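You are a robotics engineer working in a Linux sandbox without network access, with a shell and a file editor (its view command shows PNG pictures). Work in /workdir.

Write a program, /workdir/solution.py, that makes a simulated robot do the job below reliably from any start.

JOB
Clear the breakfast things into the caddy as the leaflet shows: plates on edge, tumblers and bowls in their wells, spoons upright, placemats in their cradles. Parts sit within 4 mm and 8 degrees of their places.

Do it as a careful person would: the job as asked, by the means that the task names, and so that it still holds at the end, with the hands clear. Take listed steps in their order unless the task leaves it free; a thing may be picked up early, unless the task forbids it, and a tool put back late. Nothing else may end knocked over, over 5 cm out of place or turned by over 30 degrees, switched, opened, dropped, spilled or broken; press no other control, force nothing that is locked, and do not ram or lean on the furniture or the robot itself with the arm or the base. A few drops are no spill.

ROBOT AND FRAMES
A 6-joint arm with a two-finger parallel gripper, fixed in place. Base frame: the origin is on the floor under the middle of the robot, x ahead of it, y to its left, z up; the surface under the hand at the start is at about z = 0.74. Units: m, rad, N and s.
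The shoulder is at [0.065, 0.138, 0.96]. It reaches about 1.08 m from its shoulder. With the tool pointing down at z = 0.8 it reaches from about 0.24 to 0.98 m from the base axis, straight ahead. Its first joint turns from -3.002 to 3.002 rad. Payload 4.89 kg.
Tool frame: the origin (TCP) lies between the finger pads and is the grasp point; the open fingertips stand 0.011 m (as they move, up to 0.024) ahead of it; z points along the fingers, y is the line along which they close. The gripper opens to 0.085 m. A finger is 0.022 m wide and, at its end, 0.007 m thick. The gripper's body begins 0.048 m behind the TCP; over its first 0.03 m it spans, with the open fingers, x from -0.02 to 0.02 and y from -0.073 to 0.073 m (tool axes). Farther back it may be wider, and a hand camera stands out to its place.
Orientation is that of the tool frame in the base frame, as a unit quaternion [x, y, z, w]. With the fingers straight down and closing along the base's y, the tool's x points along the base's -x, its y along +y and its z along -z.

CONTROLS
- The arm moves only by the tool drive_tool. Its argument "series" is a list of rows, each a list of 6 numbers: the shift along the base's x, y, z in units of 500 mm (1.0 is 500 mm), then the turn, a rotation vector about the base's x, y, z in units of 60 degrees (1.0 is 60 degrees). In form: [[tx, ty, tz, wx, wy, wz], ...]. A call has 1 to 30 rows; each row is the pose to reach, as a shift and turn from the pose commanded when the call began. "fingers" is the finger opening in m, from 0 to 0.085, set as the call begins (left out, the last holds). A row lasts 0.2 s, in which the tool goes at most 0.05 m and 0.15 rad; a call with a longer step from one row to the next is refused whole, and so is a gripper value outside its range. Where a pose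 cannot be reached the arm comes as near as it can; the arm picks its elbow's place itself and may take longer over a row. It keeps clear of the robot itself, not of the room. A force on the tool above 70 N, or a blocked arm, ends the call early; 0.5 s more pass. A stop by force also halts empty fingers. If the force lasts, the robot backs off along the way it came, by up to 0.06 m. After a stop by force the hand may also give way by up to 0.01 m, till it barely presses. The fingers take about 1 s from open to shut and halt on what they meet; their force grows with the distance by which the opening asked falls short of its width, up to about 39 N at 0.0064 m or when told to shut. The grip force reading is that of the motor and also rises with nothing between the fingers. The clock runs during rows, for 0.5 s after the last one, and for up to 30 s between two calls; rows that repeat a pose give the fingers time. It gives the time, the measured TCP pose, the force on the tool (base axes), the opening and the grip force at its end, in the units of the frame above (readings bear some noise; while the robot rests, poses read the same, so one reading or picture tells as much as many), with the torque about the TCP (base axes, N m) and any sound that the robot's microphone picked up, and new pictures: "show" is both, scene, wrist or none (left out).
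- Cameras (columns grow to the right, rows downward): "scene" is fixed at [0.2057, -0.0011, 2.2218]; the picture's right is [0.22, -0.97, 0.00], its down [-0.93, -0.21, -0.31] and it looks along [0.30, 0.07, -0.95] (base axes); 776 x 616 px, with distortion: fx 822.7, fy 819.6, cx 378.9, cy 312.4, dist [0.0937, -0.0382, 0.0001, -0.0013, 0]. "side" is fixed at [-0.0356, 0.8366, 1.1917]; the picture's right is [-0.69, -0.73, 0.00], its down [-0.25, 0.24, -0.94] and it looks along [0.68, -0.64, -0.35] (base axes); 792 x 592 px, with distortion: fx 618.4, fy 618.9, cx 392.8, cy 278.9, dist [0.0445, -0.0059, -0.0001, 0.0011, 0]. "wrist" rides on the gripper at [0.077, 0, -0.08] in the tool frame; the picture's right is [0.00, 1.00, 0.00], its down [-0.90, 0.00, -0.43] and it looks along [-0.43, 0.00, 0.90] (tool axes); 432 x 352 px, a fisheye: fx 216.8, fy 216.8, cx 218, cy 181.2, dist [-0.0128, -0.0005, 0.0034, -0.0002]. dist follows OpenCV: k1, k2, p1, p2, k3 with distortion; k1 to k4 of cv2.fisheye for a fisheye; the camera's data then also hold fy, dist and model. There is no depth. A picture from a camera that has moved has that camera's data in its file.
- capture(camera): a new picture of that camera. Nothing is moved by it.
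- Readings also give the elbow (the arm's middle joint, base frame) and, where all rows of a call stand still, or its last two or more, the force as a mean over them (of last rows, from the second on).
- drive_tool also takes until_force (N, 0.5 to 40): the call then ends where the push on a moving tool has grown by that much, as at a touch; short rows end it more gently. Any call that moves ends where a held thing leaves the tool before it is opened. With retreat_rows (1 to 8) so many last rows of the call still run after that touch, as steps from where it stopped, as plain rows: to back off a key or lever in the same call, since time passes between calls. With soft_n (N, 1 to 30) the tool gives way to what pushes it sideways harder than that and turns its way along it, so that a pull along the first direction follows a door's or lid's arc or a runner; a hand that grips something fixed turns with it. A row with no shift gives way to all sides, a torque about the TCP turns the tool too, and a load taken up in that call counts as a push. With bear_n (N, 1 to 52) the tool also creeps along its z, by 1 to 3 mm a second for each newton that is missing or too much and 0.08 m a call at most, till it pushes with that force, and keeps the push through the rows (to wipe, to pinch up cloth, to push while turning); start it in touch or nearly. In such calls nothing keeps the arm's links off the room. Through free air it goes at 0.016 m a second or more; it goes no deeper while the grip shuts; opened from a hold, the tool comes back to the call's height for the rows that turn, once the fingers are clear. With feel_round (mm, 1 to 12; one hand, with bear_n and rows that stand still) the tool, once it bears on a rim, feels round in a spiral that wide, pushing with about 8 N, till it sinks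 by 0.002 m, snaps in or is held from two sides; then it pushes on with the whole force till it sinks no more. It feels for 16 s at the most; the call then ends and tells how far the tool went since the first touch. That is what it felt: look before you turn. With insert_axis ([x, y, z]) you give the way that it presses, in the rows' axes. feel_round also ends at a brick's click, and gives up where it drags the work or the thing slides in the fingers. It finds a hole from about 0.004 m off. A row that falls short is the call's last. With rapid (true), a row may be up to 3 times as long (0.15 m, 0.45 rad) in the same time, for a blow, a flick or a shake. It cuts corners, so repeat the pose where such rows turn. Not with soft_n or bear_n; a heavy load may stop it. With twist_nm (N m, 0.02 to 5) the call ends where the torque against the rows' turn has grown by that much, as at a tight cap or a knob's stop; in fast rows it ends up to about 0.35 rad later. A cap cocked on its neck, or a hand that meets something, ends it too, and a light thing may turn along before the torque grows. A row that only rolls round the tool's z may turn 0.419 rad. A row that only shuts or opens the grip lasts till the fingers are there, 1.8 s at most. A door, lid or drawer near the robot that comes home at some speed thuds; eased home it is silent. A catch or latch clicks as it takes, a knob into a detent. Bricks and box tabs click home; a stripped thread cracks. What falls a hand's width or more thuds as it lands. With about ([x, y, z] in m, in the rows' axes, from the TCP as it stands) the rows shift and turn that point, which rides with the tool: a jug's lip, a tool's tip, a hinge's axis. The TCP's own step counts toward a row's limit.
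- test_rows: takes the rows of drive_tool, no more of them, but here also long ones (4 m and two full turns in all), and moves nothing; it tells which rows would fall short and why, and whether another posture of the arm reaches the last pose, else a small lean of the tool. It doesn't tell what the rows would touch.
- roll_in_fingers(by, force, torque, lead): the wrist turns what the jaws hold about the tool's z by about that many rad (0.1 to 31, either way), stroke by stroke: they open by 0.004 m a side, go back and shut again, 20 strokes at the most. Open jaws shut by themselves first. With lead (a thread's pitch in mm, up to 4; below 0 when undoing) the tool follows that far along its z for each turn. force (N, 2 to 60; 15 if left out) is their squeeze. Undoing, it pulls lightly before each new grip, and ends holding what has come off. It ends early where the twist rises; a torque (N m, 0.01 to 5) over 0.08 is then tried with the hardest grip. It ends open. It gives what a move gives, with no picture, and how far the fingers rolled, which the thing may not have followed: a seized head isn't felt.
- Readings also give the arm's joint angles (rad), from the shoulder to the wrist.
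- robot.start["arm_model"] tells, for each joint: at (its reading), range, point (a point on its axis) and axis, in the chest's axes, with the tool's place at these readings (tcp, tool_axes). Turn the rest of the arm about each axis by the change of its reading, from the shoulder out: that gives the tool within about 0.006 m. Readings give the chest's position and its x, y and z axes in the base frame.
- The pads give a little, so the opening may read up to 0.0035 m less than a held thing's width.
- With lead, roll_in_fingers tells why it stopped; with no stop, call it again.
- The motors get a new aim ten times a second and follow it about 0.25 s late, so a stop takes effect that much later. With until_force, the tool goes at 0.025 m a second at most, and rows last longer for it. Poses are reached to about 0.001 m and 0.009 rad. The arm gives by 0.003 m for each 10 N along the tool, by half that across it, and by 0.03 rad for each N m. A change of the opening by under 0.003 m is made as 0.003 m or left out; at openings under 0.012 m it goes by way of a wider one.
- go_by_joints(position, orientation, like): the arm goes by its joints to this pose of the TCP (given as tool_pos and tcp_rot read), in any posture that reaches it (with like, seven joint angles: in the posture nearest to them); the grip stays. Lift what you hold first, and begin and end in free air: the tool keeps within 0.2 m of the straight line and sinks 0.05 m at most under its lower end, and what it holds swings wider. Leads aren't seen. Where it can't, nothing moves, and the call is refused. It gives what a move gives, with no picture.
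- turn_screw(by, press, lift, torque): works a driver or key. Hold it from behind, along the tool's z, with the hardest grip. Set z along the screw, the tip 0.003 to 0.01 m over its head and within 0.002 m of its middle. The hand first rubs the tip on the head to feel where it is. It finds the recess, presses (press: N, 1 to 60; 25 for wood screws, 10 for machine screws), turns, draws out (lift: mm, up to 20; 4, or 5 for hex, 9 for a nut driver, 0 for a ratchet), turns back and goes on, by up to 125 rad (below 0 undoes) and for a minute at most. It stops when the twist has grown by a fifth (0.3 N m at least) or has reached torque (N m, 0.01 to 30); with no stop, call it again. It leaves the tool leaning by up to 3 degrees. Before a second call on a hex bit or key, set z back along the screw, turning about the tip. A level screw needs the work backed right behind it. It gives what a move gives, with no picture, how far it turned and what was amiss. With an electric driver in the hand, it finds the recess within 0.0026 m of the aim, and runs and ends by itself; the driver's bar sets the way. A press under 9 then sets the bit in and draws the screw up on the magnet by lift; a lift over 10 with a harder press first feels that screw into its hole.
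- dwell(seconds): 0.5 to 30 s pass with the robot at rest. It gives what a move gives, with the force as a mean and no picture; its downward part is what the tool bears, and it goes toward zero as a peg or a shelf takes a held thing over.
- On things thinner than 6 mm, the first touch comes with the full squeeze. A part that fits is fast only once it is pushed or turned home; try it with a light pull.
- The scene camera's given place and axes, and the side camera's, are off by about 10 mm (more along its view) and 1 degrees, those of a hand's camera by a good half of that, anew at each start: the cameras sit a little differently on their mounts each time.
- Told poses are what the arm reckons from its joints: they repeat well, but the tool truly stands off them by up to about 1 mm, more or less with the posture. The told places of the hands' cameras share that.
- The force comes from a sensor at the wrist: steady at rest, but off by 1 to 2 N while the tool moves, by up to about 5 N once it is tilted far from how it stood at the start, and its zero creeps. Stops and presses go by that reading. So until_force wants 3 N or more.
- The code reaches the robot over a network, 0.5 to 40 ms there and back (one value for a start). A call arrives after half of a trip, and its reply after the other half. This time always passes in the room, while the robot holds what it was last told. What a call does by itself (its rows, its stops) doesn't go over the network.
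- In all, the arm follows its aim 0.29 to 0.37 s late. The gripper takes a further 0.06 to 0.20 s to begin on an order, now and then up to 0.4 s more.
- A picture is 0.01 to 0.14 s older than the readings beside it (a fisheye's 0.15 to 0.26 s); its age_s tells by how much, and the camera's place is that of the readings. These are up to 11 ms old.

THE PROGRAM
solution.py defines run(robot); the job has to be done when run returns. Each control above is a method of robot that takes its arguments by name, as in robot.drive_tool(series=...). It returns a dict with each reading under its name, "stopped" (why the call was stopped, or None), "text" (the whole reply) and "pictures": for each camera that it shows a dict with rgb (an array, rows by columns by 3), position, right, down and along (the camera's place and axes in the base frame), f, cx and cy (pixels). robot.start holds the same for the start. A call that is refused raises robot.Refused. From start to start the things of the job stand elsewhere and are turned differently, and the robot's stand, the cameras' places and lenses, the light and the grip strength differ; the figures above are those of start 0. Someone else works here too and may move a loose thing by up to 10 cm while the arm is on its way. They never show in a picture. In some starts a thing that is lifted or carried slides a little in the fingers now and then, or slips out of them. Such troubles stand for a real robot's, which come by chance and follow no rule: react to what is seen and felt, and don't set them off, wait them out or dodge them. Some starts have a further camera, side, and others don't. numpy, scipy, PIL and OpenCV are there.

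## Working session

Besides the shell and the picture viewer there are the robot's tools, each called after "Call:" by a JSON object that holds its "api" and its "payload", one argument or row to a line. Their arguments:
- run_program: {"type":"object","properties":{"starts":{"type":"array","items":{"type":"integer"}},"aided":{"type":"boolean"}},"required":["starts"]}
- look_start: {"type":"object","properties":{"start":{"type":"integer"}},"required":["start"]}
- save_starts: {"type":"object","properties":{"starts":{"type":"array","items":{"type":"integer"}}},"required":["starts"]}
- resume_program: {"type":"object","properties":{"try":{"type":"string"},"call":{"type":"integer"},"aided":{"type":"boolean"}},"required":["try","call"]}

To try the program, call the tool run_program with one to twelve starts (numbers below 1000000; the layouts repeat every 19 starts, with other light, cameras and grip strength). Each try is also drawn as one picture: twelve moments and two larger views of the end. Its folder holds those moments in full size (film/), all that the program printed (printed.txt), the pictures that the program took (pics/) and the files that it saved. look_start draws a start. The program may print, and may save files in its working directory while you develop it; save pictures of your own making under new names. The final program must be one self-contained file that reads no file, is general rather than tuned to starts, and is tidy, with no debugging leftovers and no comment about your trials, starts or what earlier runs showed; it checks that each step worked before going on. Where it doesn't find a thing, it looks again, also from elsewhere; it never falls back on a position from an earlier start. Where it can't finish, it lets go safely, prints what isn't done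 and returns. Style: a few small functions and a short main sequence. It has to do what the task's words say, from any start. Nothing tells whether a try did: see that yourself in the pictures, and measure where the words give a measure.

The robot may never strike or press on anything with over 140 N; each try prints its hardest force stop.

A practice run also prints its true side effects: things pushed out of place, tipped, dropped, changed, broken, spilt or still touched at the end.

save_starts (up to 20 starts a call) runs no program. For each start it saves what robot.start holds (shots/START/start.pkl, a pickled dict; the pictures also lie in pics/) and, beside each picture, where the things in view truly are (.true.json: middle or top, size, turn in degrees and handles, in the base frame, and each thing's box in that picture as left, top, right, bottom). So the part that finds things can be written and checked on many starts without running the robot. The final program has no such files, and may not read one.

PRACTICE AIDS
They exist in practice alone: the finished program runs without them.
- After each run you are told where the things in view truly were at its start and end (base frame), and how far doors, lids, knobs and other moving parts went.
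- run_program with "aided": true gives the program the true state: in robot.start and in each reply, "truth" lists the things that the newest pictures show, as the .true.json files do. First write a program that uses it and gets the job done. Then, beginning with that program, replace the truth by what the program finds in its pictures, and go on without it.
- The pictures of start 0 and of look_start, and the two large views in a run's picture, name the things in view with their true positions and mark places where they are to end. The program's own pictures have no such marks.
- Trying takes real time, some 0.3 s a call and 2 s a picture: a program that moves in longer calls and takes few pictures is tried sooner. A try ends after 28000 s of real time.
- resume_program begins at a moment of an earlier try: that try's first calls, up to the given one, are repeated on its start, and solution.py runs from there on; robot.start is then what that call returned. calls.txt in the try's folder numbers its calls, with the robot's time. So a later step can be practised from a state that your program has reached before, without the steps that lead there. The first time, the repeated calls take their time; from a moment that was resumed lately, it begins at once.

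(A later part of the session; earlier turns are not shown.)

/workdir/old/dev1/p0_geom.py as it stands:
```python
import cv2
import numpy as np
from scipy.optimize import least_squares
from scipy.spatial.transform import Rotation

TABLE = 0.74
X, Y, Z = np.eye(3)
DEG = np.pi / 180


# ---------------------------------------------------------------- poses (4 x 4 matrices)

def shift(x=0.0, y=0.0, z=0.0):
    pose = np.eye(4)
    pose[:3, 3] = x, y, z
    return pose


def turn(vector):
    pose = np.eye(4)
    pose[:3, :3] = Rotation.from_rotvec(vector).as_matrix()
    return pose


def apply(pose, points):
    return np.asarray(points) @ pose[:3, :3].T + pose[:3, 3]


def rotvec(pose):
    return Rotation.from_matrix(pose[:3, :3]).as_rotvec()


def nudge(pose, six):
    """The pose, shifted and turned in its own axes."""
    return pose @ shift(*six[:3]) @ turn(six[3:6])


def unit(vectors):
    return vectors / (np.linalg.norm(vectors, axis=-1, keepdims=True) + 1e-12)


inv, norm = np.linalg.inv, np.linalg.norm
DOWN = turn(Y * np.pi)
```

```bash
cd /workdir/dev; ls; wc -l p*.py harness.py; cat build.sh; cat t2.py
```

```text
base.py
build.sh
e1.py
e2.py
e3.py
ev.py
fitm.py
harness.py
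he14.npy
ld.py
m1.py
m2.py
m3.py
m4.py
ov.py
p0_geom.py
p1_kin.py
p2_shapes.py
p3_vision.py
p4_hand.py
p5_plan.py
p6_job.py
pl.py
sh.py
slip.py
sm.py
t1.py
t2.py
t3.py
t4.py
t5.py
t6.py
t7.py
vis.py
   47 p0_geom.py
   65 p1_kin.py
  132 p2_shapes.py
  159 p3_vision.py
  141 p4_hand.py
  116 p5_plan.py
  323 p6_job.py
   21 pl.py
   83 harness.py
 1087 total
#!/bin/bash
cd /workdir/dev; cat p0_geom.py p1_kin.py p2_shapes.py p3_vision.py p4_hand.py p5_plan.py p6_job.py $@ > ../solution.py; python3 -c "import ast;ast.parse(open('../solution.py').read())"
exec(open('/workdir/dev/ld.py').read())
import sys
def desc(plan,t):
    spin,op,grip,goal=plan; T=t.pose@spin@grip
    if t.kind=='spoon':
        g=LYING@grip; return 'l%d r%d s%d'%(np.degrees(np.arcsin(g[0,2]/np.hypot(g[0,2],g[2,2]))),np.degrees(np.arcsin(g[2,1])),np.degrees(norm(rotvec(spin))))
    return 'l%d'%round(np.degrees(np.arccos(-T[2,2])))+('n' if op<WIDE[t.kind] else '')
class H: pass
for s in map(int,sys.argv[1:]):
    caddy,leaf,things=layout(s); o=f'{s}: '; hand=H(); hand.area=footprint(things+[caddy,leaf]); T0=time.time()
    sc=Scene(caddy,leaf); sc.things=things
    def transfer(hand,scene,t,spin,op,grip,goal):
        global o
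        oth=scene.besides(t); g=min(clearance(balls(backed(t.pose@spin@grip,b),op),oth) for b in (0,.02,.045,.07)); g2=clearance(balls(shift(z=.005)@goal@grip,NARROW[t.kind]),oth)
        fetch=goal[2,3]<TABLE+RESTING[t.kind][2,3]+.002
        o+=' %s%s[%s%s]'%('F' if fetch else '',t.kind[:2] if t.kind!='placemat' else 'ma',desc((spin,op,grip,goal),t),' g%d/%d'%(min(g,.099)*1000,min(g2,.099)*1000) if min(g,g2)<.006 else '')
        if os.environ.get('ROUTE'):
            ld=Thing(t.kind,inv(grip)); p=route(shift(z=.011)@t.pose@spin@grip,shift(z=HOVER[t.kind])@goal@grip,WIDTH[t.kind],oth,ld,hand.area)
            if p is None: o+='NOROUTE'
        t.pose=goal@PLATE_LEAN if t.kind=='plate' else goal
    def square(hand,scene,sp,seat): sp.pose=seat
    fetch_awkward(hand,sc); o+=' |'
    for kind,pl in sc.unfilled(1):
        for _ in range(4):
            if fill(hand,sc,kind,pl,1): break
    print(o,'UNFILLED' if sc.unfilled(1) else '','%.0fs'%(time.time()-T0),flush=True)
```

```bash
cd /workdir/dev; cat p0_geom.py p1_kin.py p2_shapes.py p3_vision.py
```

```text
from functools import cache
from itertools import product

import cv2
import numpy as np
from scipy.spatial.transform import Rotation

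TABLE = 0.74
X, Y, Z = np.eye(3)
DEG = np.pi / 180


# ---------------------------------------------------------------- poses (4 x 4 matrices)

def shift(x=0.0, y=0.0, z=0.0):
    pose = np.eye(4)
    pose[:3, 3] = x, y, z
    return pose


def turn(vector):
    pose = np.eye(4)
    pose[:3, :3] = Rotation.from_rotvec(vector).as_matrix()
    return pose


def apply(pose, points):
    return np.asarray(points) @ pose[:3, :3].T + pose[:3, 3]


def rotvec(pose):
    return Rotation.from_matrix(pose[:3, :3]).as_rotvec()


def nudge(pose, six):
    """The pose, shifted and turned in its own axes."""
    return pose @ shift(*six[:3]) @ turn(six[3:6])


def unit(vectors):
    return vectors / (np.linalg.norm(vectors, axis=-1, keepdims=True) + 1e-12)


inv, norm = np.linalg.inv, np.linalg.norm
DOWN = turn(Y * np.pi)


# ---------------------------------------------------------------- the arm's build

SHOULDER = np.array([0.06, 0.0, 0.96])
UPPER_ARM, FOREARM, SIDE_STEP, WRIST_LINK, TOOL_LENGTH = 0.4246, 0.392, 0.134, 0.1, 0.242


def posture(tool):
    """For a tool pose: the angles (base, pitch, bend, roll) that orient it, the places of the
    arm's last housings, and how much reach is to spare (below zero: out of reach)."""
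    wrist = tool[:3, 3] - TOOL_LENGTH * tool[:3, 2]
    x, y, _ = wrist - SHOULDER
    base = np.arctan2(y, x) - np.arcsin(SIDE_STEP / max(np.hypot(x, y), SIDE_STEP))
    local = turn(-Z * base) @ tool @ DOWN
    pitch, bend, roll = Rotation.from_matrix(local[:3, :3]).as_euler("YXZ")
    side = turn(Z * base)[:3, 1]
    link = (turn(Z * base) @ turn(Y * pitch))[:3, 0]
    forearm_end = wrist - WRIST_LINK * link - SIDE_STEP * side
    stretch = norm(forearm_end - SHOULDER)
    spare = min(UPPER_ARM + FOREARM - 0.012 - stretch, stretch - 0.17,
                0.3 * (2.95 - abs(roll)), 0.3 * (1.36 - abs(bend)), 0.3 * (1.75 - abs(pitch)))
    aim = (forearm_end - SHOULDER) / stretch
    lift = np.arccos(np.clip((UPPER_ARM ** 2 + stretch ** 2 - FOREARM ** 2) / (2 * UPPER_ARM * stretch), -1, 1))
    elbow = SHOULDER + UPPER_ARM * (aim * np.cos(lift) + np.cross(aim, side) * np.sin(lift))
    housings = [wrist, wrist - WRIST_LINK * link, *np.linspace(forearm_end, elbow, 5)[:3]]
    return np.array([base, pitch, bend, roll]), housings, spare


def fingertips(opening):
    """How far the fingertips stand ahead of the TCP."""
    return np.sqrt(0.05715 ** 2 - (opening / 2 - 0.0052) ** 2) - 0.0325


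def balls(tool, opening):
    """Balls (x, y, z, radius) that cover the fingers, the hand, its camera and the forearm."""
    tip, pad = fingertips(opening), opening / 2
    hand = [(0, 0, z, 0.045) for z in (-0.095, -0.13, -0.165)] + [(0.085, 0, -0.088, 0.026), (-0.04, 0, -0.1, 0.025)]
    for s in (-1, 1):
        hand += [(x, s * (pad + 0.002), tip - back, 0.005) for x in (-0.006, 0.006) for back in (0.005, 0.015)]
        hand += [(0, s * (pad + 0.004), tip - 0.028, 0.012), (0, s * (pad + 0.014), tip - 0.046, 0.017),
                 (0, s * (0.047 + 0.17 * pad), -0.045 - 0.5 * pad, 0.019), (0, s * (0.025 + 0.6 * pad), -0.035, 0.019)]
    hand = np.array(hand)
    return np.vstack([np.c_[apply(tool, hand[:, :3]), hand[:, 3]], np.c_[posture(tool)[1], np.full(5, 0.065)]])


def clearance(covers, things):
    """The least gap from a set of balls (or from each of many sets) to the things and the table.
    The fingers' small balls may near the table."""
    middles, radii = covers[..., :3], covers[..., 3]
    gaps = np.where((radii > 0) & (radii < 0.018), np.inf, middles[..., 2] - TABLE)
    for thing in things:
        near = norm(middles - thing.pose[:3, 3], axis=-1) < SPAN[thing.kind] + radii + 0.03
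        if near.any():
            gaps[near] = np.minimum(gaps[near], distance([thing], middles[near]))
    return (gaps - radii).min(-1)


def merit(tool, opening, things):
    """How good a tool pose is; below zero it is out of reach or touches something."""
    angles, _, spare = posture(tool)
    if spare < 0:
        return spare - 1
    gap = clearance(balls(tool, opening), things)
    return gap - 0.001 if gap < 0.001 else min(gap, 0.02) + 0.15 * min(spare, 0.04) + 0.0004 * (np.pi - abs(angles[3]))


# ---------------------------------------------------------------- the things' shapes
# A thing's origin is its middle and its z axis is its long or round axis. The caddy's origin is on
# the table, with x to the right and y to the back as in the leaflet's view from above.
# An outline is a table of rows: point, outward normal, tint. The tint weighs the logarithms
# of red, green and blue so that their sum is higher inside the outline than outside.

STEEL, RED, WOOD = np.array([-0.7, 0, 1.0]), np.array([1.0, -1, 0]), np.array([0, 1.3, -0.3])
CANE, PAPER = np.array([1.5, 0, -0.5]), np.array([0, 0, 1.0])
LYING = turn(Y * 90 * DEG)


def line(start, end, normal, tint, step=0.005):
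    count = max(2, int(norm(np.subtract(end, start)) / step))
    points = np.linspace(start, end, 2 * count + 1)[1::2]
    return np.hstack([points, np.tile([*normal, *tint], (count, 1))])


def oblong(x0, x1, y0, y1, z, tint, step=0.005):
    corners = [(x0, y0, z), (x1, y0, z), (x1, y1, z), (x0, y1, z), (x0, y0, z)]
    return np.vstack([line(a, b, n, tint, step) for a, b, n in zip(corners, corners[1:], (-Y, X, Y, -X))])


def oval(x, y, z, radii, tint, count=48):
    angles = np.arange(count) * 2 * np.pi / count
    rays, radii = np.c_[np.cos(angles), np.sin(angles), 0 * angles], np.r_[radii * np.ones(2), 1]
    return np.hstack([rays * radii + (x, y, z), unit(rays / radii), np.tile(tint, (count, 1))])


def turned(spin, *parts):
    """The parts of an outline, joined and turned."""
    rows = np.vstack(parts)
    return np.hstack([apply(spin, rows[:, :3]), apply(spin, rows[:, 3:6]), rows[:, 6:]])


def block(x0, x1, y0, y1, z0, z1, rounding=0.0):
    """A solid: middle, half sizes, and the radius of its corners round z."""
    return [(x0 + x1) / 2, (y0 + y1) / 2, (z0 + z1) / 2, (x1 - x0) / 2, (y1 - y0) / 2, (z1 - z0) / 2, rounding]


def drum(radius, z0, z1):
    return block(-radius, radius, -radius, radius, z0, z1, radius)


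WELLS_X, HOLES_X, HOLES_Y = (0.0575, 0.1363), (-0.1245, -0.0445), 0.0071
CADDY_BLOCKS = [(-0.18, 0.18, -0.132, 0.132, 0, 0.01), (0.015, 0.1792, -0.0256, 0.1305, 0, 0.034),
                (-0.15, -0.02, -0.0096, 0.0244, 0, 0.05), (-0.1565, -0.1455, -0.131, -0.028, 0, 0.034),
                (0.1458, 0.1568, -0.131, -0.028, 0, 0.034)]
CADDY_BLOCKS += [(x - 0.0097, x + 0.0097, *ys, 0, 0.03) for x in (-0.1, 0.1003)
                 for ys in ((-0.1312, -0.1256), (-0.0857, -0.0739), (-0.0337, -0.028))]
RACK = (-0.18, 0.01, 0.0545, 0.126, 0, 0.088)

OUTLINES = {
    "caddy": np.vstack([oblong(*b[:4], b[5], WOOD) for b in CADDY_BLOCKS]
                       + [oval(x, y, 0.034, r, -WOOD) for x in WELLS_X for y, r in ((0.094, 0.0261), (0.016, 0.0342))]
                       + [oval(x, HOLES_Y, 0.05, 0.0074, -WOOD, 16) for x in HOLES_X]),
    "leaflet": np.vstack([line((-0.21, -0.095, 0), (0.21, -0.095, 0), -Y, PAPER, 0.01)]
                         + [line((0.21 * s, 0.6 * z - 0.11, z), (0.21 * s, 0.6 * z - 0.08, z), X * s, PAPER, 0.003)
                            for s in (-1, 1) for z in (0.02, 0.05, 0.085)]),
    "plate": oval(0, 0, 0.0095, 0.09, STEEL, 96),
    "tumbler": oval(0, 0, 0.042, 0.029, STEEL),
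    "bowl": oval(0, 0, 0.0185, 0.037, STEEL),
    "spoon": turned(inv(LYING), oblong(-0.0725, 0.0115, -0.006, 0.006, 0, RED, 0.002),
                    oval(0.0515, 0, 0, (0.021, 0.0135), STEEL, 32)),
    "placemat": turned(inv(LYING), *[line((-0.125, 0.0175 * s, 0), (0.125, 0.0175 * s, 0), Y * s, CANE) for s in (-1, 1)],
                       *[line((x * s, -0.007, 0.017), (x * s, 0.007, 0.017), X * s * side, -STEEL, 0.0015)
                         for s in (-1, 1) for x, side in ((0.0045, -1), (0.128, 1))]),
    "toppled": turned(inv(LYING), *[line((-0.04, 0.022 * s, 0), (0.04, 0.027 * s, 0), Y * s, STEEL, 0.004) for s in (-1, 1)],
                      *[line((x, -0.012, 0.02), (x, 0.012, 0.02), X * np.sign(x), STEEL, 0.003) for x in (-0.0425, 0.0425)]),
}
SLENDER = ("spoon", "placemat", "toppled")
SOLIDS = {
    "caddy": [block(*b) for b in CADDY_BLOCKS + [RACK]],
    "leaflet": [block(-0.215, 0.215, -0.1 + 0.6 * z, 0.1, z, z + 0.03) for z in np.arange(0, 0.26, 0.03)],
    "plate": [drum(0.09, -0.01, 0.01)],
    "tumbler": [drum(0.029, -0.0425, 0.0425)],
    "bowl": [drum(0.037, -0.019, 0.019)],
    "spoon": [drum(0.006, -0.0725, 0.03), block(-0.004, 0.004, -0.0135, 0.0135, 0.03, 0.0725)],
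    "placemat": [drum(0.0175, -0.14, 0.14)],
}
RESTING = {"caddy": shift(), "leaflet": shift(), "plate": shift(z=0.01), "tumbler": shift(z=0.0425),
           "bowl": shift(z=0.019), "spoon": shift(z=0.006) @ LYING, "placemat": shift(z=0.0175) @ LYING,
           "toppled": shift(z=0.0265) @ turn(Y * 86.5 * DEG)}


class Thing:
    def __init__(self, kind, pose):
        self.kind, self.pose = kind, pose

    @property
    def aspect(self):
        """The name of the outline that it shows."""
        return "toppled" if self.kind == "tumbler" and self.pose[2, 2] < 0.6 else self.kind

    @property
    def resting(self):
        """Whether it lies squarely on the table."""
        rest = shift(z=TABLE) @ RESTING[self.aspect]
        return abs(self.pose[2, 3] - rest[2, 3]) < 0.003 and abs(np.arccos(0.9999 * self.pose[2, 2]) - np.arccos(rest[2, 2])) < 0.04

    def core(self):
        """Points along its axis, well inside it."""
        length = max(abs(solid[2]) + solid[5] for solid in SOLIDS[self.kind]) - 0.005
        return apply(self.pose, np.linspace(-length * Z, length * Z, 15))

    def surface(self):
        """Points that span its solids."""
        points = []
        for *middle, x, y, z, rounding in SOLIDS[self.kind]:
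            ring = oval(0, 0, 0, x, Z, 4 + int(200 * x)) if rounding else oblong(-x, x, -y, y, 0, Z, 0.015)
            points += [ring[:, :3] + middle + Z * level for level in np.linspace(-z, z, 2 + int(z / 0.015))]
        return apply(self.pose, np.vstack(points))


SPAN = {kind: norm(Thing(kind, shift()).surface(), axis=1).max() for kind in SOLIDS}


def distance(things, points):
    """How far each point is from the nearest of these things (below zero: inside one)."""
    nearest = np.full(points.shape[:-1], np.inf)
    for thing in things:
        local = np.moveaxis(apply(inv(thing.pose), points), -1, 0)
        for *middle, x, y, z, rounding in SOLIDS[thing.kind]:
            a, b, up = (np.abs(p - m) - half for p, m, half in zip(local, middle, (x - rounding, y - rounding, z)))
            nearest = np.minimum(nearest, corner(corner(a, b) - rounding, up))
    return nearest


def corner(a, b):
    """The signed distance from the quarter plane where a and b are both below zero."""
    return np.sqrt(np.maximum(a, 0) ** 2 + np.maximum(b, 0) ** 2) + np.minimum(np.maximum(a, b), 0)


# ---------------------------------------------------------------- seeing

class View:
    """A picture of the hand camera. `mount` corrects the camera's told place."""

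    def __init__(self, picture, opening, mount):
        self.lens, self.opening, self.mount = picture, opening, mount
        self.told = shift(*picture["position"])
        self.told[:3, :3] = np.column_stack([picture["right"], picture["down"], picture["along"]])
        self.rgb = cv2.GaussianBlur(picture["rgb"].astype(np.float32), (0, 0), 0.6) + 8

    @property
    def camera(self):
        return nudge(self.told, self.mount)

    def project(self, points):
        lens, local = self.lens, apply(inv(self.camera), points)
        angle = np.arctan2(norm(local[..., :2], axis=-1), local[..., 2])[..., None]
        angle = angle * np.polyval([*lens["dist"][::-1], 1], np.minimum(angle, 1.3) ** 2)
        return unit(local[..., :2]) * angle * (lens["f"], lens["fy"]) + (lens["cx"], lens["cy"])

    def shows(self, pixels):
        """Which pixels lie in the picture and off the gripper."""
        across, row = np.abs(pixels[..., 0] - self.lens["cx"]), pixels[..., 1]
        aside = across - 930 * self.opening
        gripper = (aside > -6) & (row > 203 + 130 * self.opening + 0.5 * np.maximum(aside - 25, 0))
        inside = (across < 208) & (np.hypot(across, row - self.lens["cy"]) < 215) & (row > 4) & (row < 325)
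        return inside & ~gripper

    def colours(self, pixels):
        pixels = pixels.astype(np.float32)
        return cv2.remap(self.rgb, pixels[..., 0], pixels[..., 1], cv2.INTER_CUBIC, borderMode=cv2.BORDER_REPLICATE)


def slopes(views, grid, tint):
    """The direction in which the tint rises, on a level grid of points, averaged over the views."""
    total, weights = 0, 1e-6
    for view in views:
        pixels, ray = view.project(grid), view.camera[:3, 3] - grid
        weight = (view.shows(pixels) * unit(ray)[..., 2] / (ray ** 2).sum(-1)).clip(0)[..., None]
        level = cv2.GaussianBlur(np.log(np.maximum(view.colours(pixels), 4)) @ tint, (0, 0), 1.0)
        slope = np.dstack(np.gradient(level))
        slope = np.dstack([slope, -(slope * ray[..., :2]).sum(-1) / np.maximum(ray[..., 2], 0.01)])
        total = total + weight * slope / np.maximum(norm(slope, axis=-1, keepdims=True), 0.07)
        weights = weights + weight
    return (total / weights).astype(np.float32)


def search(views, outline, middle, reach, spins, cell):
    """The poses within reach (along x, y, z) of `middle` in which the outline matches the views
    best, with their scores."""
    border = int(norm(outline[:, :3], axis=1).max() / cell) + 2
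    xs, ys, levels = (np.arange(-int(r / cell), int(r / cell) + 1) for r in reach)
    wide = [np.arange(cells[0] - border, cells[-1] + border + 1) for cells in (xs, ys)]
    grid = middle + cell * np.stack(np.meshgrid(*wide, [0], indexing="ij"), -1)[:, :, 0]
    layer = cache(lambda level, *tint: slopes(views, grid + cell * level * Z, np.array(tint)))
    best, which = np.zeros((len(xs), len(ys))), np.zeros((len(xs), len(ys), 2), int)
    for number, spin in enumerate(spins):
        rows = turned(spin, outline).astype(np.float32)
        cells = (np.round(rows[:, :3] / cell).astype(int) + (border, border, 0)).tolist()
        for level in levels:
            score = -sum(layer(level + k, *row[6:])[i:i + len(xs), j:j + len(ys)] @ row[3:6]
                         for (i, j, k), row in zip(cells, rows)) / len(rows)
            which[score > best], best = (number, level), np.maximum(best, score)
    peaks = map(tuple, np.argwhere((best == cv2.dilate(best, np.ones((9, 9), np.uint8))) & (best > 0)))
    return [(best[i, j], shift(*middle + cell * np.array([xs[i], ys[j], which[i, j, 1]])) @ spins[which[i, j, 0]])
            for i, j in sorted(peaks, key=lambda at: -best[at])[:10]]


def edges(view, thing, reach, screens):
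    """Looks across the thing's outline for its edges. Gives their points (in its own axes), the
    pixels found, the normals there, weights, and how many of the points were in sight."""
    outline, eye = OUTLINES[thing.aspect], apply(inv(thing.pose), view.camera[:3, 3])
    if thing.aspect in SLENDER:
        outline = outline.copy()
        outline[:, 1] *= 1 + 0.5 * np.minimum(outline[:, 1] ** 2 / (eye[:2] @ eye[:2]), 0.25)
        outline = turned(turn(Z * np.arctan2(-eye[1], -eye[0])), outline)
    points = apply(thing.pose, outline[:, :3])
    normals = outline[:, 3:6] @ thing.pose[:3, :3].T
    face = thing.pose[:3, :3] @ (unit(eye * (1, 1, 0)) if thing.aspect in SLENDER else Z)
    pixels = view.project(points)
    along = unit(view.project(points + 1e-4 * np.cross(face, normals)) - pixels)
    across = along[:, ::-1] * (1, -1)
    across *= np.sign(((view.project(points + 1e-4 * normals) - pixels) * across).sum(1))[:, None]
    sight = points[:, None] + unit(view.camera[:3, 3] - points)[:, None] * np.arange(0.004, 0.16, 0.006)[:, None]
    visible = view.shows(pixels) & (distance(screens, sight).min(1) > -0.001)
    steps = np.arange(-reach - 1, reach + 1.01, 0.25)
    colours = np.mean([view.colours((pixels + k * along)[:, None] + steps[:, None] * across[:, None])
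                       for k in (-1.5, 0, 1.5)], 0)
    level = (colours / colours.mean(1, keepdims=True) * outline[:, None, 6:]).sum(-1)
    drop, steps = level[:, :-6] - level[:, 6:], steps[4:-4]
    before, here, after = drop[:, :-2], drop[:, 1:-1], drop[:, 2:]
    strength = here * ((here >= before) & (here > after)) * np.exp(-0.5 * (steps / reach) ** 2)
    at = np.arange(len(points)), strength.argmax(1)
    offset = steps[at[1]] + 0.125 * (before - after)[at] / np.minimum((before - 2 * here + after)[at], -1e-6)
    good = visible & (strength[at] > 0.06)
    found = pixels + offset[:, None] * across
    return outline[good, :3], found[good], across[good], np.minimum(strength[at][good] / 0.25, 1), visible.sum()


def fit(views, thing, leeway, screens=(), frame=None, reaches=(6, 4, 2.5, 2)):
    """Draws the thing's outline onto the edges in the views. `leeway` is how far it may plausibly
    shift and turn, in the frame (the base's axes at its middle, if none is given); six further
    numbers let the camera's mount be fitted too. Gives the fitted thing, with `share` (how much of
    its visible outline matches) and `sight` (how many whole outlines' worth was visible)."""
    frame = shift(*thing.pose[:3, 3]) if frame is None else frame
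    mount, leeway = views[0].mount, np.array(leeway) + 1e-9
    x = np.r_[np.zeros(6), mount][:len(leeway)] / leeway

    def moved(x):
        mount[:len(x) - 6] = (x * leeway)[6:]
        return Thing(thing.kind, nudge(frame, x * leeway) @ inv(frame) @ thing.pose)

    def misses(x):
        pose = moved(x).pose
        return np.concatenate([((view.project(apply(pose, points)) - pixels) * normals).sum(1)
                               for view, (points, pixels, normals, *_) in zip(views, found)])

    for reach in reaches:
        found = [edges(view, moved(x), reach, screens) for view in views]
        weights = np.concatenate([f[3] for f in found])
        for _ in range(3):
            miss = misses(x)
            slope = np.array([misses(x + step) - miss for step in 1e-3 * np.eye(len(x))]) / 1e-3
            trust = slope * weights ** 2 / (1 + (miss / (reach / 4)) ** 2)
            x = x - np.linalg.solve(trust @ slope.T + np.eye(len(x)), trust @ miss + x)
    fitted, whole = moved(x), len(OUTLINES[thing.aspect])
    fitted.sight = sum(f[-1] for f in found) / whole
    fitted.share = weights[np.abs(misses(x)) < 1.6].sum() / whole / max(fitted.sight, 0.25)
    return fitted


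FLAT, ASKEW = (0.01, 0.01, 0, 0, 0, 0.1), (0.01, 0.01, 0.01, 0.1, 0.1, 0.1)
YAWS = {"caddy": range(0, 360, 3), "leaflet": range(-130, -49, 3), "spoon": range(0, 360, 5),
        "placemat": range(0, 180, 3), "toppled": range(0, 360, 10)}
TILTS = {"plate": range(0, 91, 10), "tumbler": range(0, 46, 15), "toppled": range(60, 106, 15),
         "bowl": range(0, 76, 15), "spoon": range(30, 151, 12), "placemat": range(69, 91, 7)}


def sparse(aspect, count):
    return OUTLINES[aspect][::max(1, len(OUTLINES[aspect]) // count)]


def search_table(views, aspect):
    """Poses in which a thing may rest on the table."""
    rest = shift(0.75, 0.05, TABLE) @ RESTING[aspect]
    spins = [turn(Z * yaw * DEG) @ turn(rotvec(rest)) for yaw in YAWS.get(aspect, [0])]
    large = aspect in ("caddy", "leaflet")
    return search(views, sparse(aspect, 160 if large else 40), rest[:3, 3], (0.48, 0.8, 0), spins, 0.004 if large else 0.003)


def search_askew(views, aspect, near):
    """Poses in which a thing may lie near a point, tilted or on top of something."""
    step = 8 if aspect in ("spoon", "placemat") else 12
    spins = [turn(Z * yaw * DEG) @ turn(Y * tilt * DEG) for tilt in TILTS[aspect]
             for yaw in np.linspace(0, 360, 1 + int(360 / step * np.sin(tilt * DEG)), endpoint=False)]
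    return search(views, sparse(aspect, 24), np.r_[near[:2], TABLE + 0.06], (0.17, 0.17, 0.05), spins, 0.004)
```

```bash
cd /workdir/dev; cat p4_hand.py p5_plan.py
```

```text
# ---------------------------------------------------------------- moving

class Setback(Exception):
    """A step did not work."""


def backed(tool, by=0.07):
    return tool @ shift(z=-by)


def between(start, end, shares, pivot=np.eye(4), delay=0.0):
    """Poses on the way from start to end. The pivot (tool axes) goes straight, the turn about the
    vertical goes the way round that the wrist allows, and the tilting waits for `delay` of the way."""
    swing = (posture(end)[0] - posture(start)[0])[[0, 3]].sum()
    tilt = rotvec(turn(-Z * swing) @ end @ inv(start))
    a, b = start @ pivot, end @ pivot
    facing = shift(*-a[:3, 3]) @ a @ inv(pivot)
    return [shift(*(a + t * (b - a))[:3, 3]) @ turn(Z * swing * t) @ turn(tilt * max(t - delay, 0) / (1 - delay)) @ facing
            for t in shares]


def within_reach(tool):
    """The pose, drawn in toward the shoulder if it lies too far out."""
    inward = unit((SHOULDER - tool[:3, 3]) * (1, 1, 0))
    nearer = (shift(*inward * d) @ tool for d in np.arange(0, 0.2, 0.01))
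    return next((pose for pose in nearer if posture(pose)[2] > -0.002), tool)


def raised(path, start, end, cover, things):
    """The path, with each pose raised as far as it takes to pass the things. Gives the rises too."""
    covers, steps = np.array([cover(pose) for pose in path]), np.arange(len(path))
    at_start, at_end = (max(clearance(cover(pose), things), 0.002) for pose in (start, end))
    wanted = np.minimum(np.minimum(at_start + 0.005 * steps, at_end + 0.005 * steps[::-1]), 0.02) - 0.001
    rises = np.full(len(path), 0.315)
    for step in 0.16 / 2 ** np.arange(6):
        rises -= step * (clearance(covers + np.multiply.outer(rises - step, [0, 0, 1, 0])[:, None], things) > wanted)
    rises[[0, -1]] = np.maximum(rises[[0, -1]], [(start - path[0])[2, 3], (end - path[-1])[2, 3]])
    rises = (rises - 0.02 * np.maximum(np.abs(steps[:, None] - steps) - 1, 0)).max(1)
    return [within_reach(shift(z=rise) @ pose) for rise, pose in zip(rises, path)], rises


def route(start, end, opening, things, load, area):
    """A way from start to above end that keeps the arm and its load clear of the things. The empty
    hand flies high. A load stays low, level and among the things, where a fall does it no harm."""
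    pivot, cargo = (np.eye(4), np.zeros((0, 3))) if load is None else (load.pose, load.surface())
    shares, (a, b) = np.linspace(0, 1, 25), ((pose @ pivot)[:3, 3] for pose in (start, end))
    heights = a[2] + shares * (b - a)[2]
    sink = np.minimum(heights - TABLE - 0.13, 0) if load is None else heights - heights.min()
    bends = product((0, -0.05, 0.05, -0.11, 0.11, -0.18, 0.18), (0, -0.05, 0.05), (0.6, 0)) if load else product((0, -0.11, 0.11), [0], [0])

    def cover(tool):
        return np.vstack([balls(tool, opening), np.c_[apply(tool, cargo), np.full(len(cargo), -0.01)]])

    ways = []
    for bow, wave, delay in bends:
        aside = np.outer(bow * np.sin(np.pi * shares) + wave * np.sin(2 * np.pi * shares), unit(np.cross(Z, b - a)))
        path = [within_reach(shift(*step) @ pose)
                for step, pose in zip(aside - np.outer(sink, Z), between(start, end, shares, pivot, delay))]
        path, rises = raised(path, start, end, cover, things)
        if min(posture(pose)[2] for pose in path) > -0.015:
            track = np.array([(pose @ pivot)[:3, 3] for pose in path])
            astray = np.array([max(0.03 - cv2.pointPolygonTest(area, (x, y), True), 0) for x, y, _ in track])
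            ways.append((norm(np.diff(track, axis=0), axis=1) @ (0.02 + rises + astray)[1:], path))
    return min(ways, key=lambda way: way[0])[1] if ways else None


def footprint(things):
    """The part of the table that the things show to be there."""
    return cv2.convexHull(np.vstack([thing.surface()[:, :2] for thing in things]).astype(np.float32))


class Hand:
    def __init__(self, robot):
        self.robot, self.mount, self.area = robot, np.zeros(6), np.zeros((1, 2), np.float32)
        self.note(robot.start)

    def note(self, reply):
        self.pose = shift(*reply["tool_pos"]) @ turn(Rotation.from_quat(reply["tcp_rot"]).as_rotvec())
        self.opening, self.stopped = reply["width"], reply["stopped"]

    def drive(self, poses, **options):
        rows = [[*(pose - self.pose)[:3, 3] / 0.5, *rotvec(pose @ inv(self.pose)) / (60 * DEG)] for pose in poses]
        try:
            self.note(self.robot.drive_tool(series=rows, **options))
        except self.robot.Refused as refusal:
            raise Setback(str(refusal)) from refusal

    def follow(self, path, pace, **options):
        """Goes through the poses, at most `pace` metres a row, until something stops it."""
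        path = [self.pose] + path
        turns = [rotvec(b @ inv(a)) for a, b in zip(path, path[1:])]
        lengths = [max(norm((b - a)[:3, 3]), 0.3 * norm(w)) + 1e-9 for a, b, w in zip(path, path[1:], turns)]
        marks = np.r_[0, np.cumsum(lengths)]
        count = int(marks[-1] / pace) + 1
        poses = []
        for where in np.interp(np.arange(1, count + 1) / count, marks / marks[-1], np.arange(len(path))):
            i = min(int(where), len(turns) - 1)
            poses.append(turn(turns[i] * (where - i)) @ path[i])
            poses[-1][:3, 3] = (path[i] + (where - i) * (path[i + 1] - path[i]))[:3, 3]
        for first in range(0, count, 29):
            stretch = poses[first:first + 29]
            self.drive(stretch + stretch[-1:], **options)
            if self.stopped:
                break

    def move(self, *path, pace=0.01):
        self.follow(list(path), pace)
        if self.stopped:
            raise Setback(self.stopped)

    def feel(self, goal, force=5.0, pace=0.004):
        """Creeps toward the goal until something pushes back. Returns how far short it ended."""
        self.follow([goal], pace, until_force=force)
        return norm((self.pose - goal)[:3, 3])

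    def travel(self, goal, things, load=None):
        """Goes round and over the things to the goal, feeling its way for the last of the descent."""
        path = route(self.pose, goal, self.opening, things, load, self.area)
        if path is None:
            raise Setback("no clear way for the arm")
        self.move(*path, pace=0.02 if load else 0.035)
        if norm((path[-1] - goal)[:3, 3]) > 0.001 and self.feel(goal, 8) > 0.005:
            raise Setback("something is in the way")

    def fingers(self, opening):
        self.drive([self.pose] * 4, fingers=opening)

    def look(self):
        return View(self.robot.capture(camera="wrist")["pictures"]["wrist"], self.opening, self.mount)

    def tour(self, poses, things):
        """Takes a picture from each of the poses that it can get to."""
        self.fingers(0.085)
        views = []
        for pose in map(within_reach, poses):
            if merit(pose, 0.085, things) > 0 and route(self.pose, pose, 0.085, things, None, self.area):
                self.travel(pose, things)
                views.append(self.look())
        return views


# ---------------------------------------------------------------- places and grips

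ORDER = ("plate", "tumbler", "bowl", "spoon", "placemat")
FLOOR = 0.0118
PLACES = {  # in the caddy's axes, in the order of filling
    "plate": [shift(-0.085, y, FLOOR + 0.09) @ turn(X * 90 * DEG) for y in (0.1062, 0.0743)],
    "tumbler": [shift(x, 0.094, FLOOR + 0.0425) for x in WELLS_X],
    "bowl": [shift(x, 0.016, FLOOR + 0.019) for x in WELLS_X],
    "spoon": [shift(x, HOLES_Y, FLOOR + 0.0725) for x in HOLES_X],
    "placemat": [shift(0, y, FLOOR + 0.0175) @ LYING for y in (-0.0538, -0.1057)],
}
PLATE_LEAN = shift(z=-0.0027) @ turn(-X * 3 * DEG)  # how a plate settles against the back of its slot
HOVER = {"plate": 0.09, "tumbler": 0.036, "bowl": 0.036, "spoon": 0.052, "placemat": 0.04}
WIDTH = {"plate": 0.003, "tumbler": 0.057, "bowl": 0.073, "spoon": 0.012, "placemat": 0.035}
WIDE = {"plate": 0.016, "tumbler": 0.078, "bowl": 0.085, "spoon": 0.022, "placemat": 0.055}
NARROW = {"plate": 0.014, "tumbler": 0.068, "bowl": 0.083, "spoon": 0.02, "placemat": 0.043}


def spins(axis, degrees):
    return [turn(axis * d * DEG) for d in degrees]


FLIPS, ROUND = spins(Z, (0, 180)), spins(Z, range(0, 360, 15))
TAKE_SPINS = {"plate": ROUND, "tumbler": ROUND, "bowl": ROUND, "spoon": [shift()], "placemat": spins(X, (0, 180))}
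PUT_SPINS = {**TAKE_SPINS, "plate": [shift()], "spoon": ROUND}


def slanted(lean, roll=0):
    return DOWN @ turn(X * roll * DEG) @ turn(Y * lean * DEG)


def grips(kind):
    """The tool poses, in a thing's own axes, in which it may be stowed, each with its drawback."""
    tip = fingertips(WIDTH[kind])
    if kind == "plate":  # pinched by its flared wall
        wall = shift(0, 0.0888, 0.01) @ turn(-X * 22 * DEG) @ DOWN @ shift(z=0.014 - tip)
        return [(wall @ flip, 0) for flip in FLIPS]
    if kind == "tumbler":
        return [(shift(z=0.0325) @ slanted(-lean), lean) for lean in (0, 15, 30)]
    if kind == "bowl":
        return [(shift(z=0.019 - 0.0002 * lean) @ slanted(-lean) @ shift(z=0.015 - tip - 0.0004 * lean), lean)
                for lean in (0, 12, 24)]
    if kind == "spoon":  # slanted, so that the handle stands out toward the camera
        return [(inv(LYING) @ shift(-0.004, 0, -0.005) @ slanted(40) @ shift(0.011, 0, -tip), 0)]
    return [(inv(LYING) @ shift(0.02) @ slanted(-lean) @ shift(z=0.011 - tip), lean) for lean in (0, 15, 30)]


def fetching_grips(kind):
    """Grips in which a thing that lies awkwardly can be fetched, to be laid ready on the table."""
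    if kind == "tumbler":
        return grips(kind) + [(shift(z=0.024) @ slanted(lean), 60) for lean in (-60, -45, 45, 60)]
    if kind != "spoon":
        return [(grip @ flip, drawback) for grip, drawback in grips(kind) for flip in FLIPS]
    holds, tips = [], [(x, y, fingertips(0.02)) for x in (-0.011, 0.011) for y in (-0.017, 0.017)]
    for lean, roll, flip in product((0, -20, 20, -40, 40, -52, 52), (0, -10, 10), FLIPS):
        tool = slanted(lean, roll) @ shift(0.011 * np.clip(lean / 30, -1, 1), 0, -fingertips(0.02)) @ flip
        tool = backed(tool, (-0.0055 - apply(tool, tips)[:, 2].min()) / -tool[2, 2])
        holds.append((inv(LYING) @ shift(-0.02) @ tool, abs(lean) / 2 + 4 * abs(roll)))
    return holds


def approaches(kind, fetching):
    """How the hand may be turned about a thing that it takes: the turn, the opening, the drawback."""
    ways = [(spin, opening[kind], drawback) for spin in TAKE_SPINS[kind] for opening, drawback in ((WIDE, 0), (NARROW, 50))]
    if kind == "spoon" and fetching:  # closing fingers swing it into line
        ways += [(shift(z=-0.02) @ turn(X * skew * DEG) @ shift(z=0.02), 0.02 + 0.0005 * abs(skew), 4 * abs(skew))
                 for skew in (-25, -15, 15, 25)]
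    return ways


def access(tool, opening, things):
    """How good a tool pose is, together with the straight approach to it."""
    return min(merit(backed(tool, by), opening, things) for by in (0, 0.02, 0.045, 0.07))


def takes(thing, grip, others, fetching):
    """The ways to get the thing into the grip: how easy it is, the hand's turn about it, the opening."""
    ways = [(access(thing.pose @ spin @ grip, opening, others), drawback, spin, opening)
            for spin, opening, drawback in approaches(thing.kind, fetching)]
    return [(room - 0.0002 * drawback, spin, opening) for room, drawback, spin, opening in ways if room > 0]


def ease(thing, others):
    """How easily the thing can be fetched from among the others."""
    return max((take[0] - 0.0002 * drawback for grip, drawback in fetching_grips(thing.kind)
                for take in takes(thing, grip, others, True)), default=-1)


def choose(thing, goals, others, fetching=False):
    """The best way to take the thing and set it down: the hand's turn about it, the opening, the
    grip and one of the goals. None if there is no way."""
    kind, options = thing.kind, []
    for grip, drawback in fetching_grips(kind) if fetching else grips(kind):
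        ways = takes(thing, grip, others, fetching)
        for goal in goals if ways else []:
            put = min(merit(shift(z=up) @ backed(goal @ grip, by), NARROW[kind], others)
                      for up, by in ((0.005, 0), (0, 0.03), (HOVER[kind], 0)))
            options += [(put + take - 0.0002 * drawback - 0.003 * norm(rotvec(goal @ inv(thing.pose @ spin))),
                         spin, opening, grip, goal) for take, spin, opening in ways if put > 0]
    return max(options, key=lambda option: option[0])[1:] if options else None


def free_spots(thing, area, now, later):
    """Nearby poses on the table that are free now, and from which the thing can be stowed later."""
    kind, spots = thing.kind, []
    middles = [middle for middle in product(np.arange(0.3, 1, 0.03), np.arange(-0.6, 0.7, 0.03))
               if cv2.pointPolygonTest(area, middle, True) > 0.06]
    for middle in sorted(middles, key=lambda middle: norm(middle - thing.pose[:2, 3])):
        poses = (shift(*middle, TABLE) @ spin @ RESTING[kind] for spin in ROUND)
        spots += [pose for pose in poses if distance(now, Thing(kind, pose).surface()).min() > 0.015
                  and access(pose @ grips(kind)[0][0], WIDE[kind], later) > 0.02]
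        if len(spots) > 30:
            break
    return spots
```

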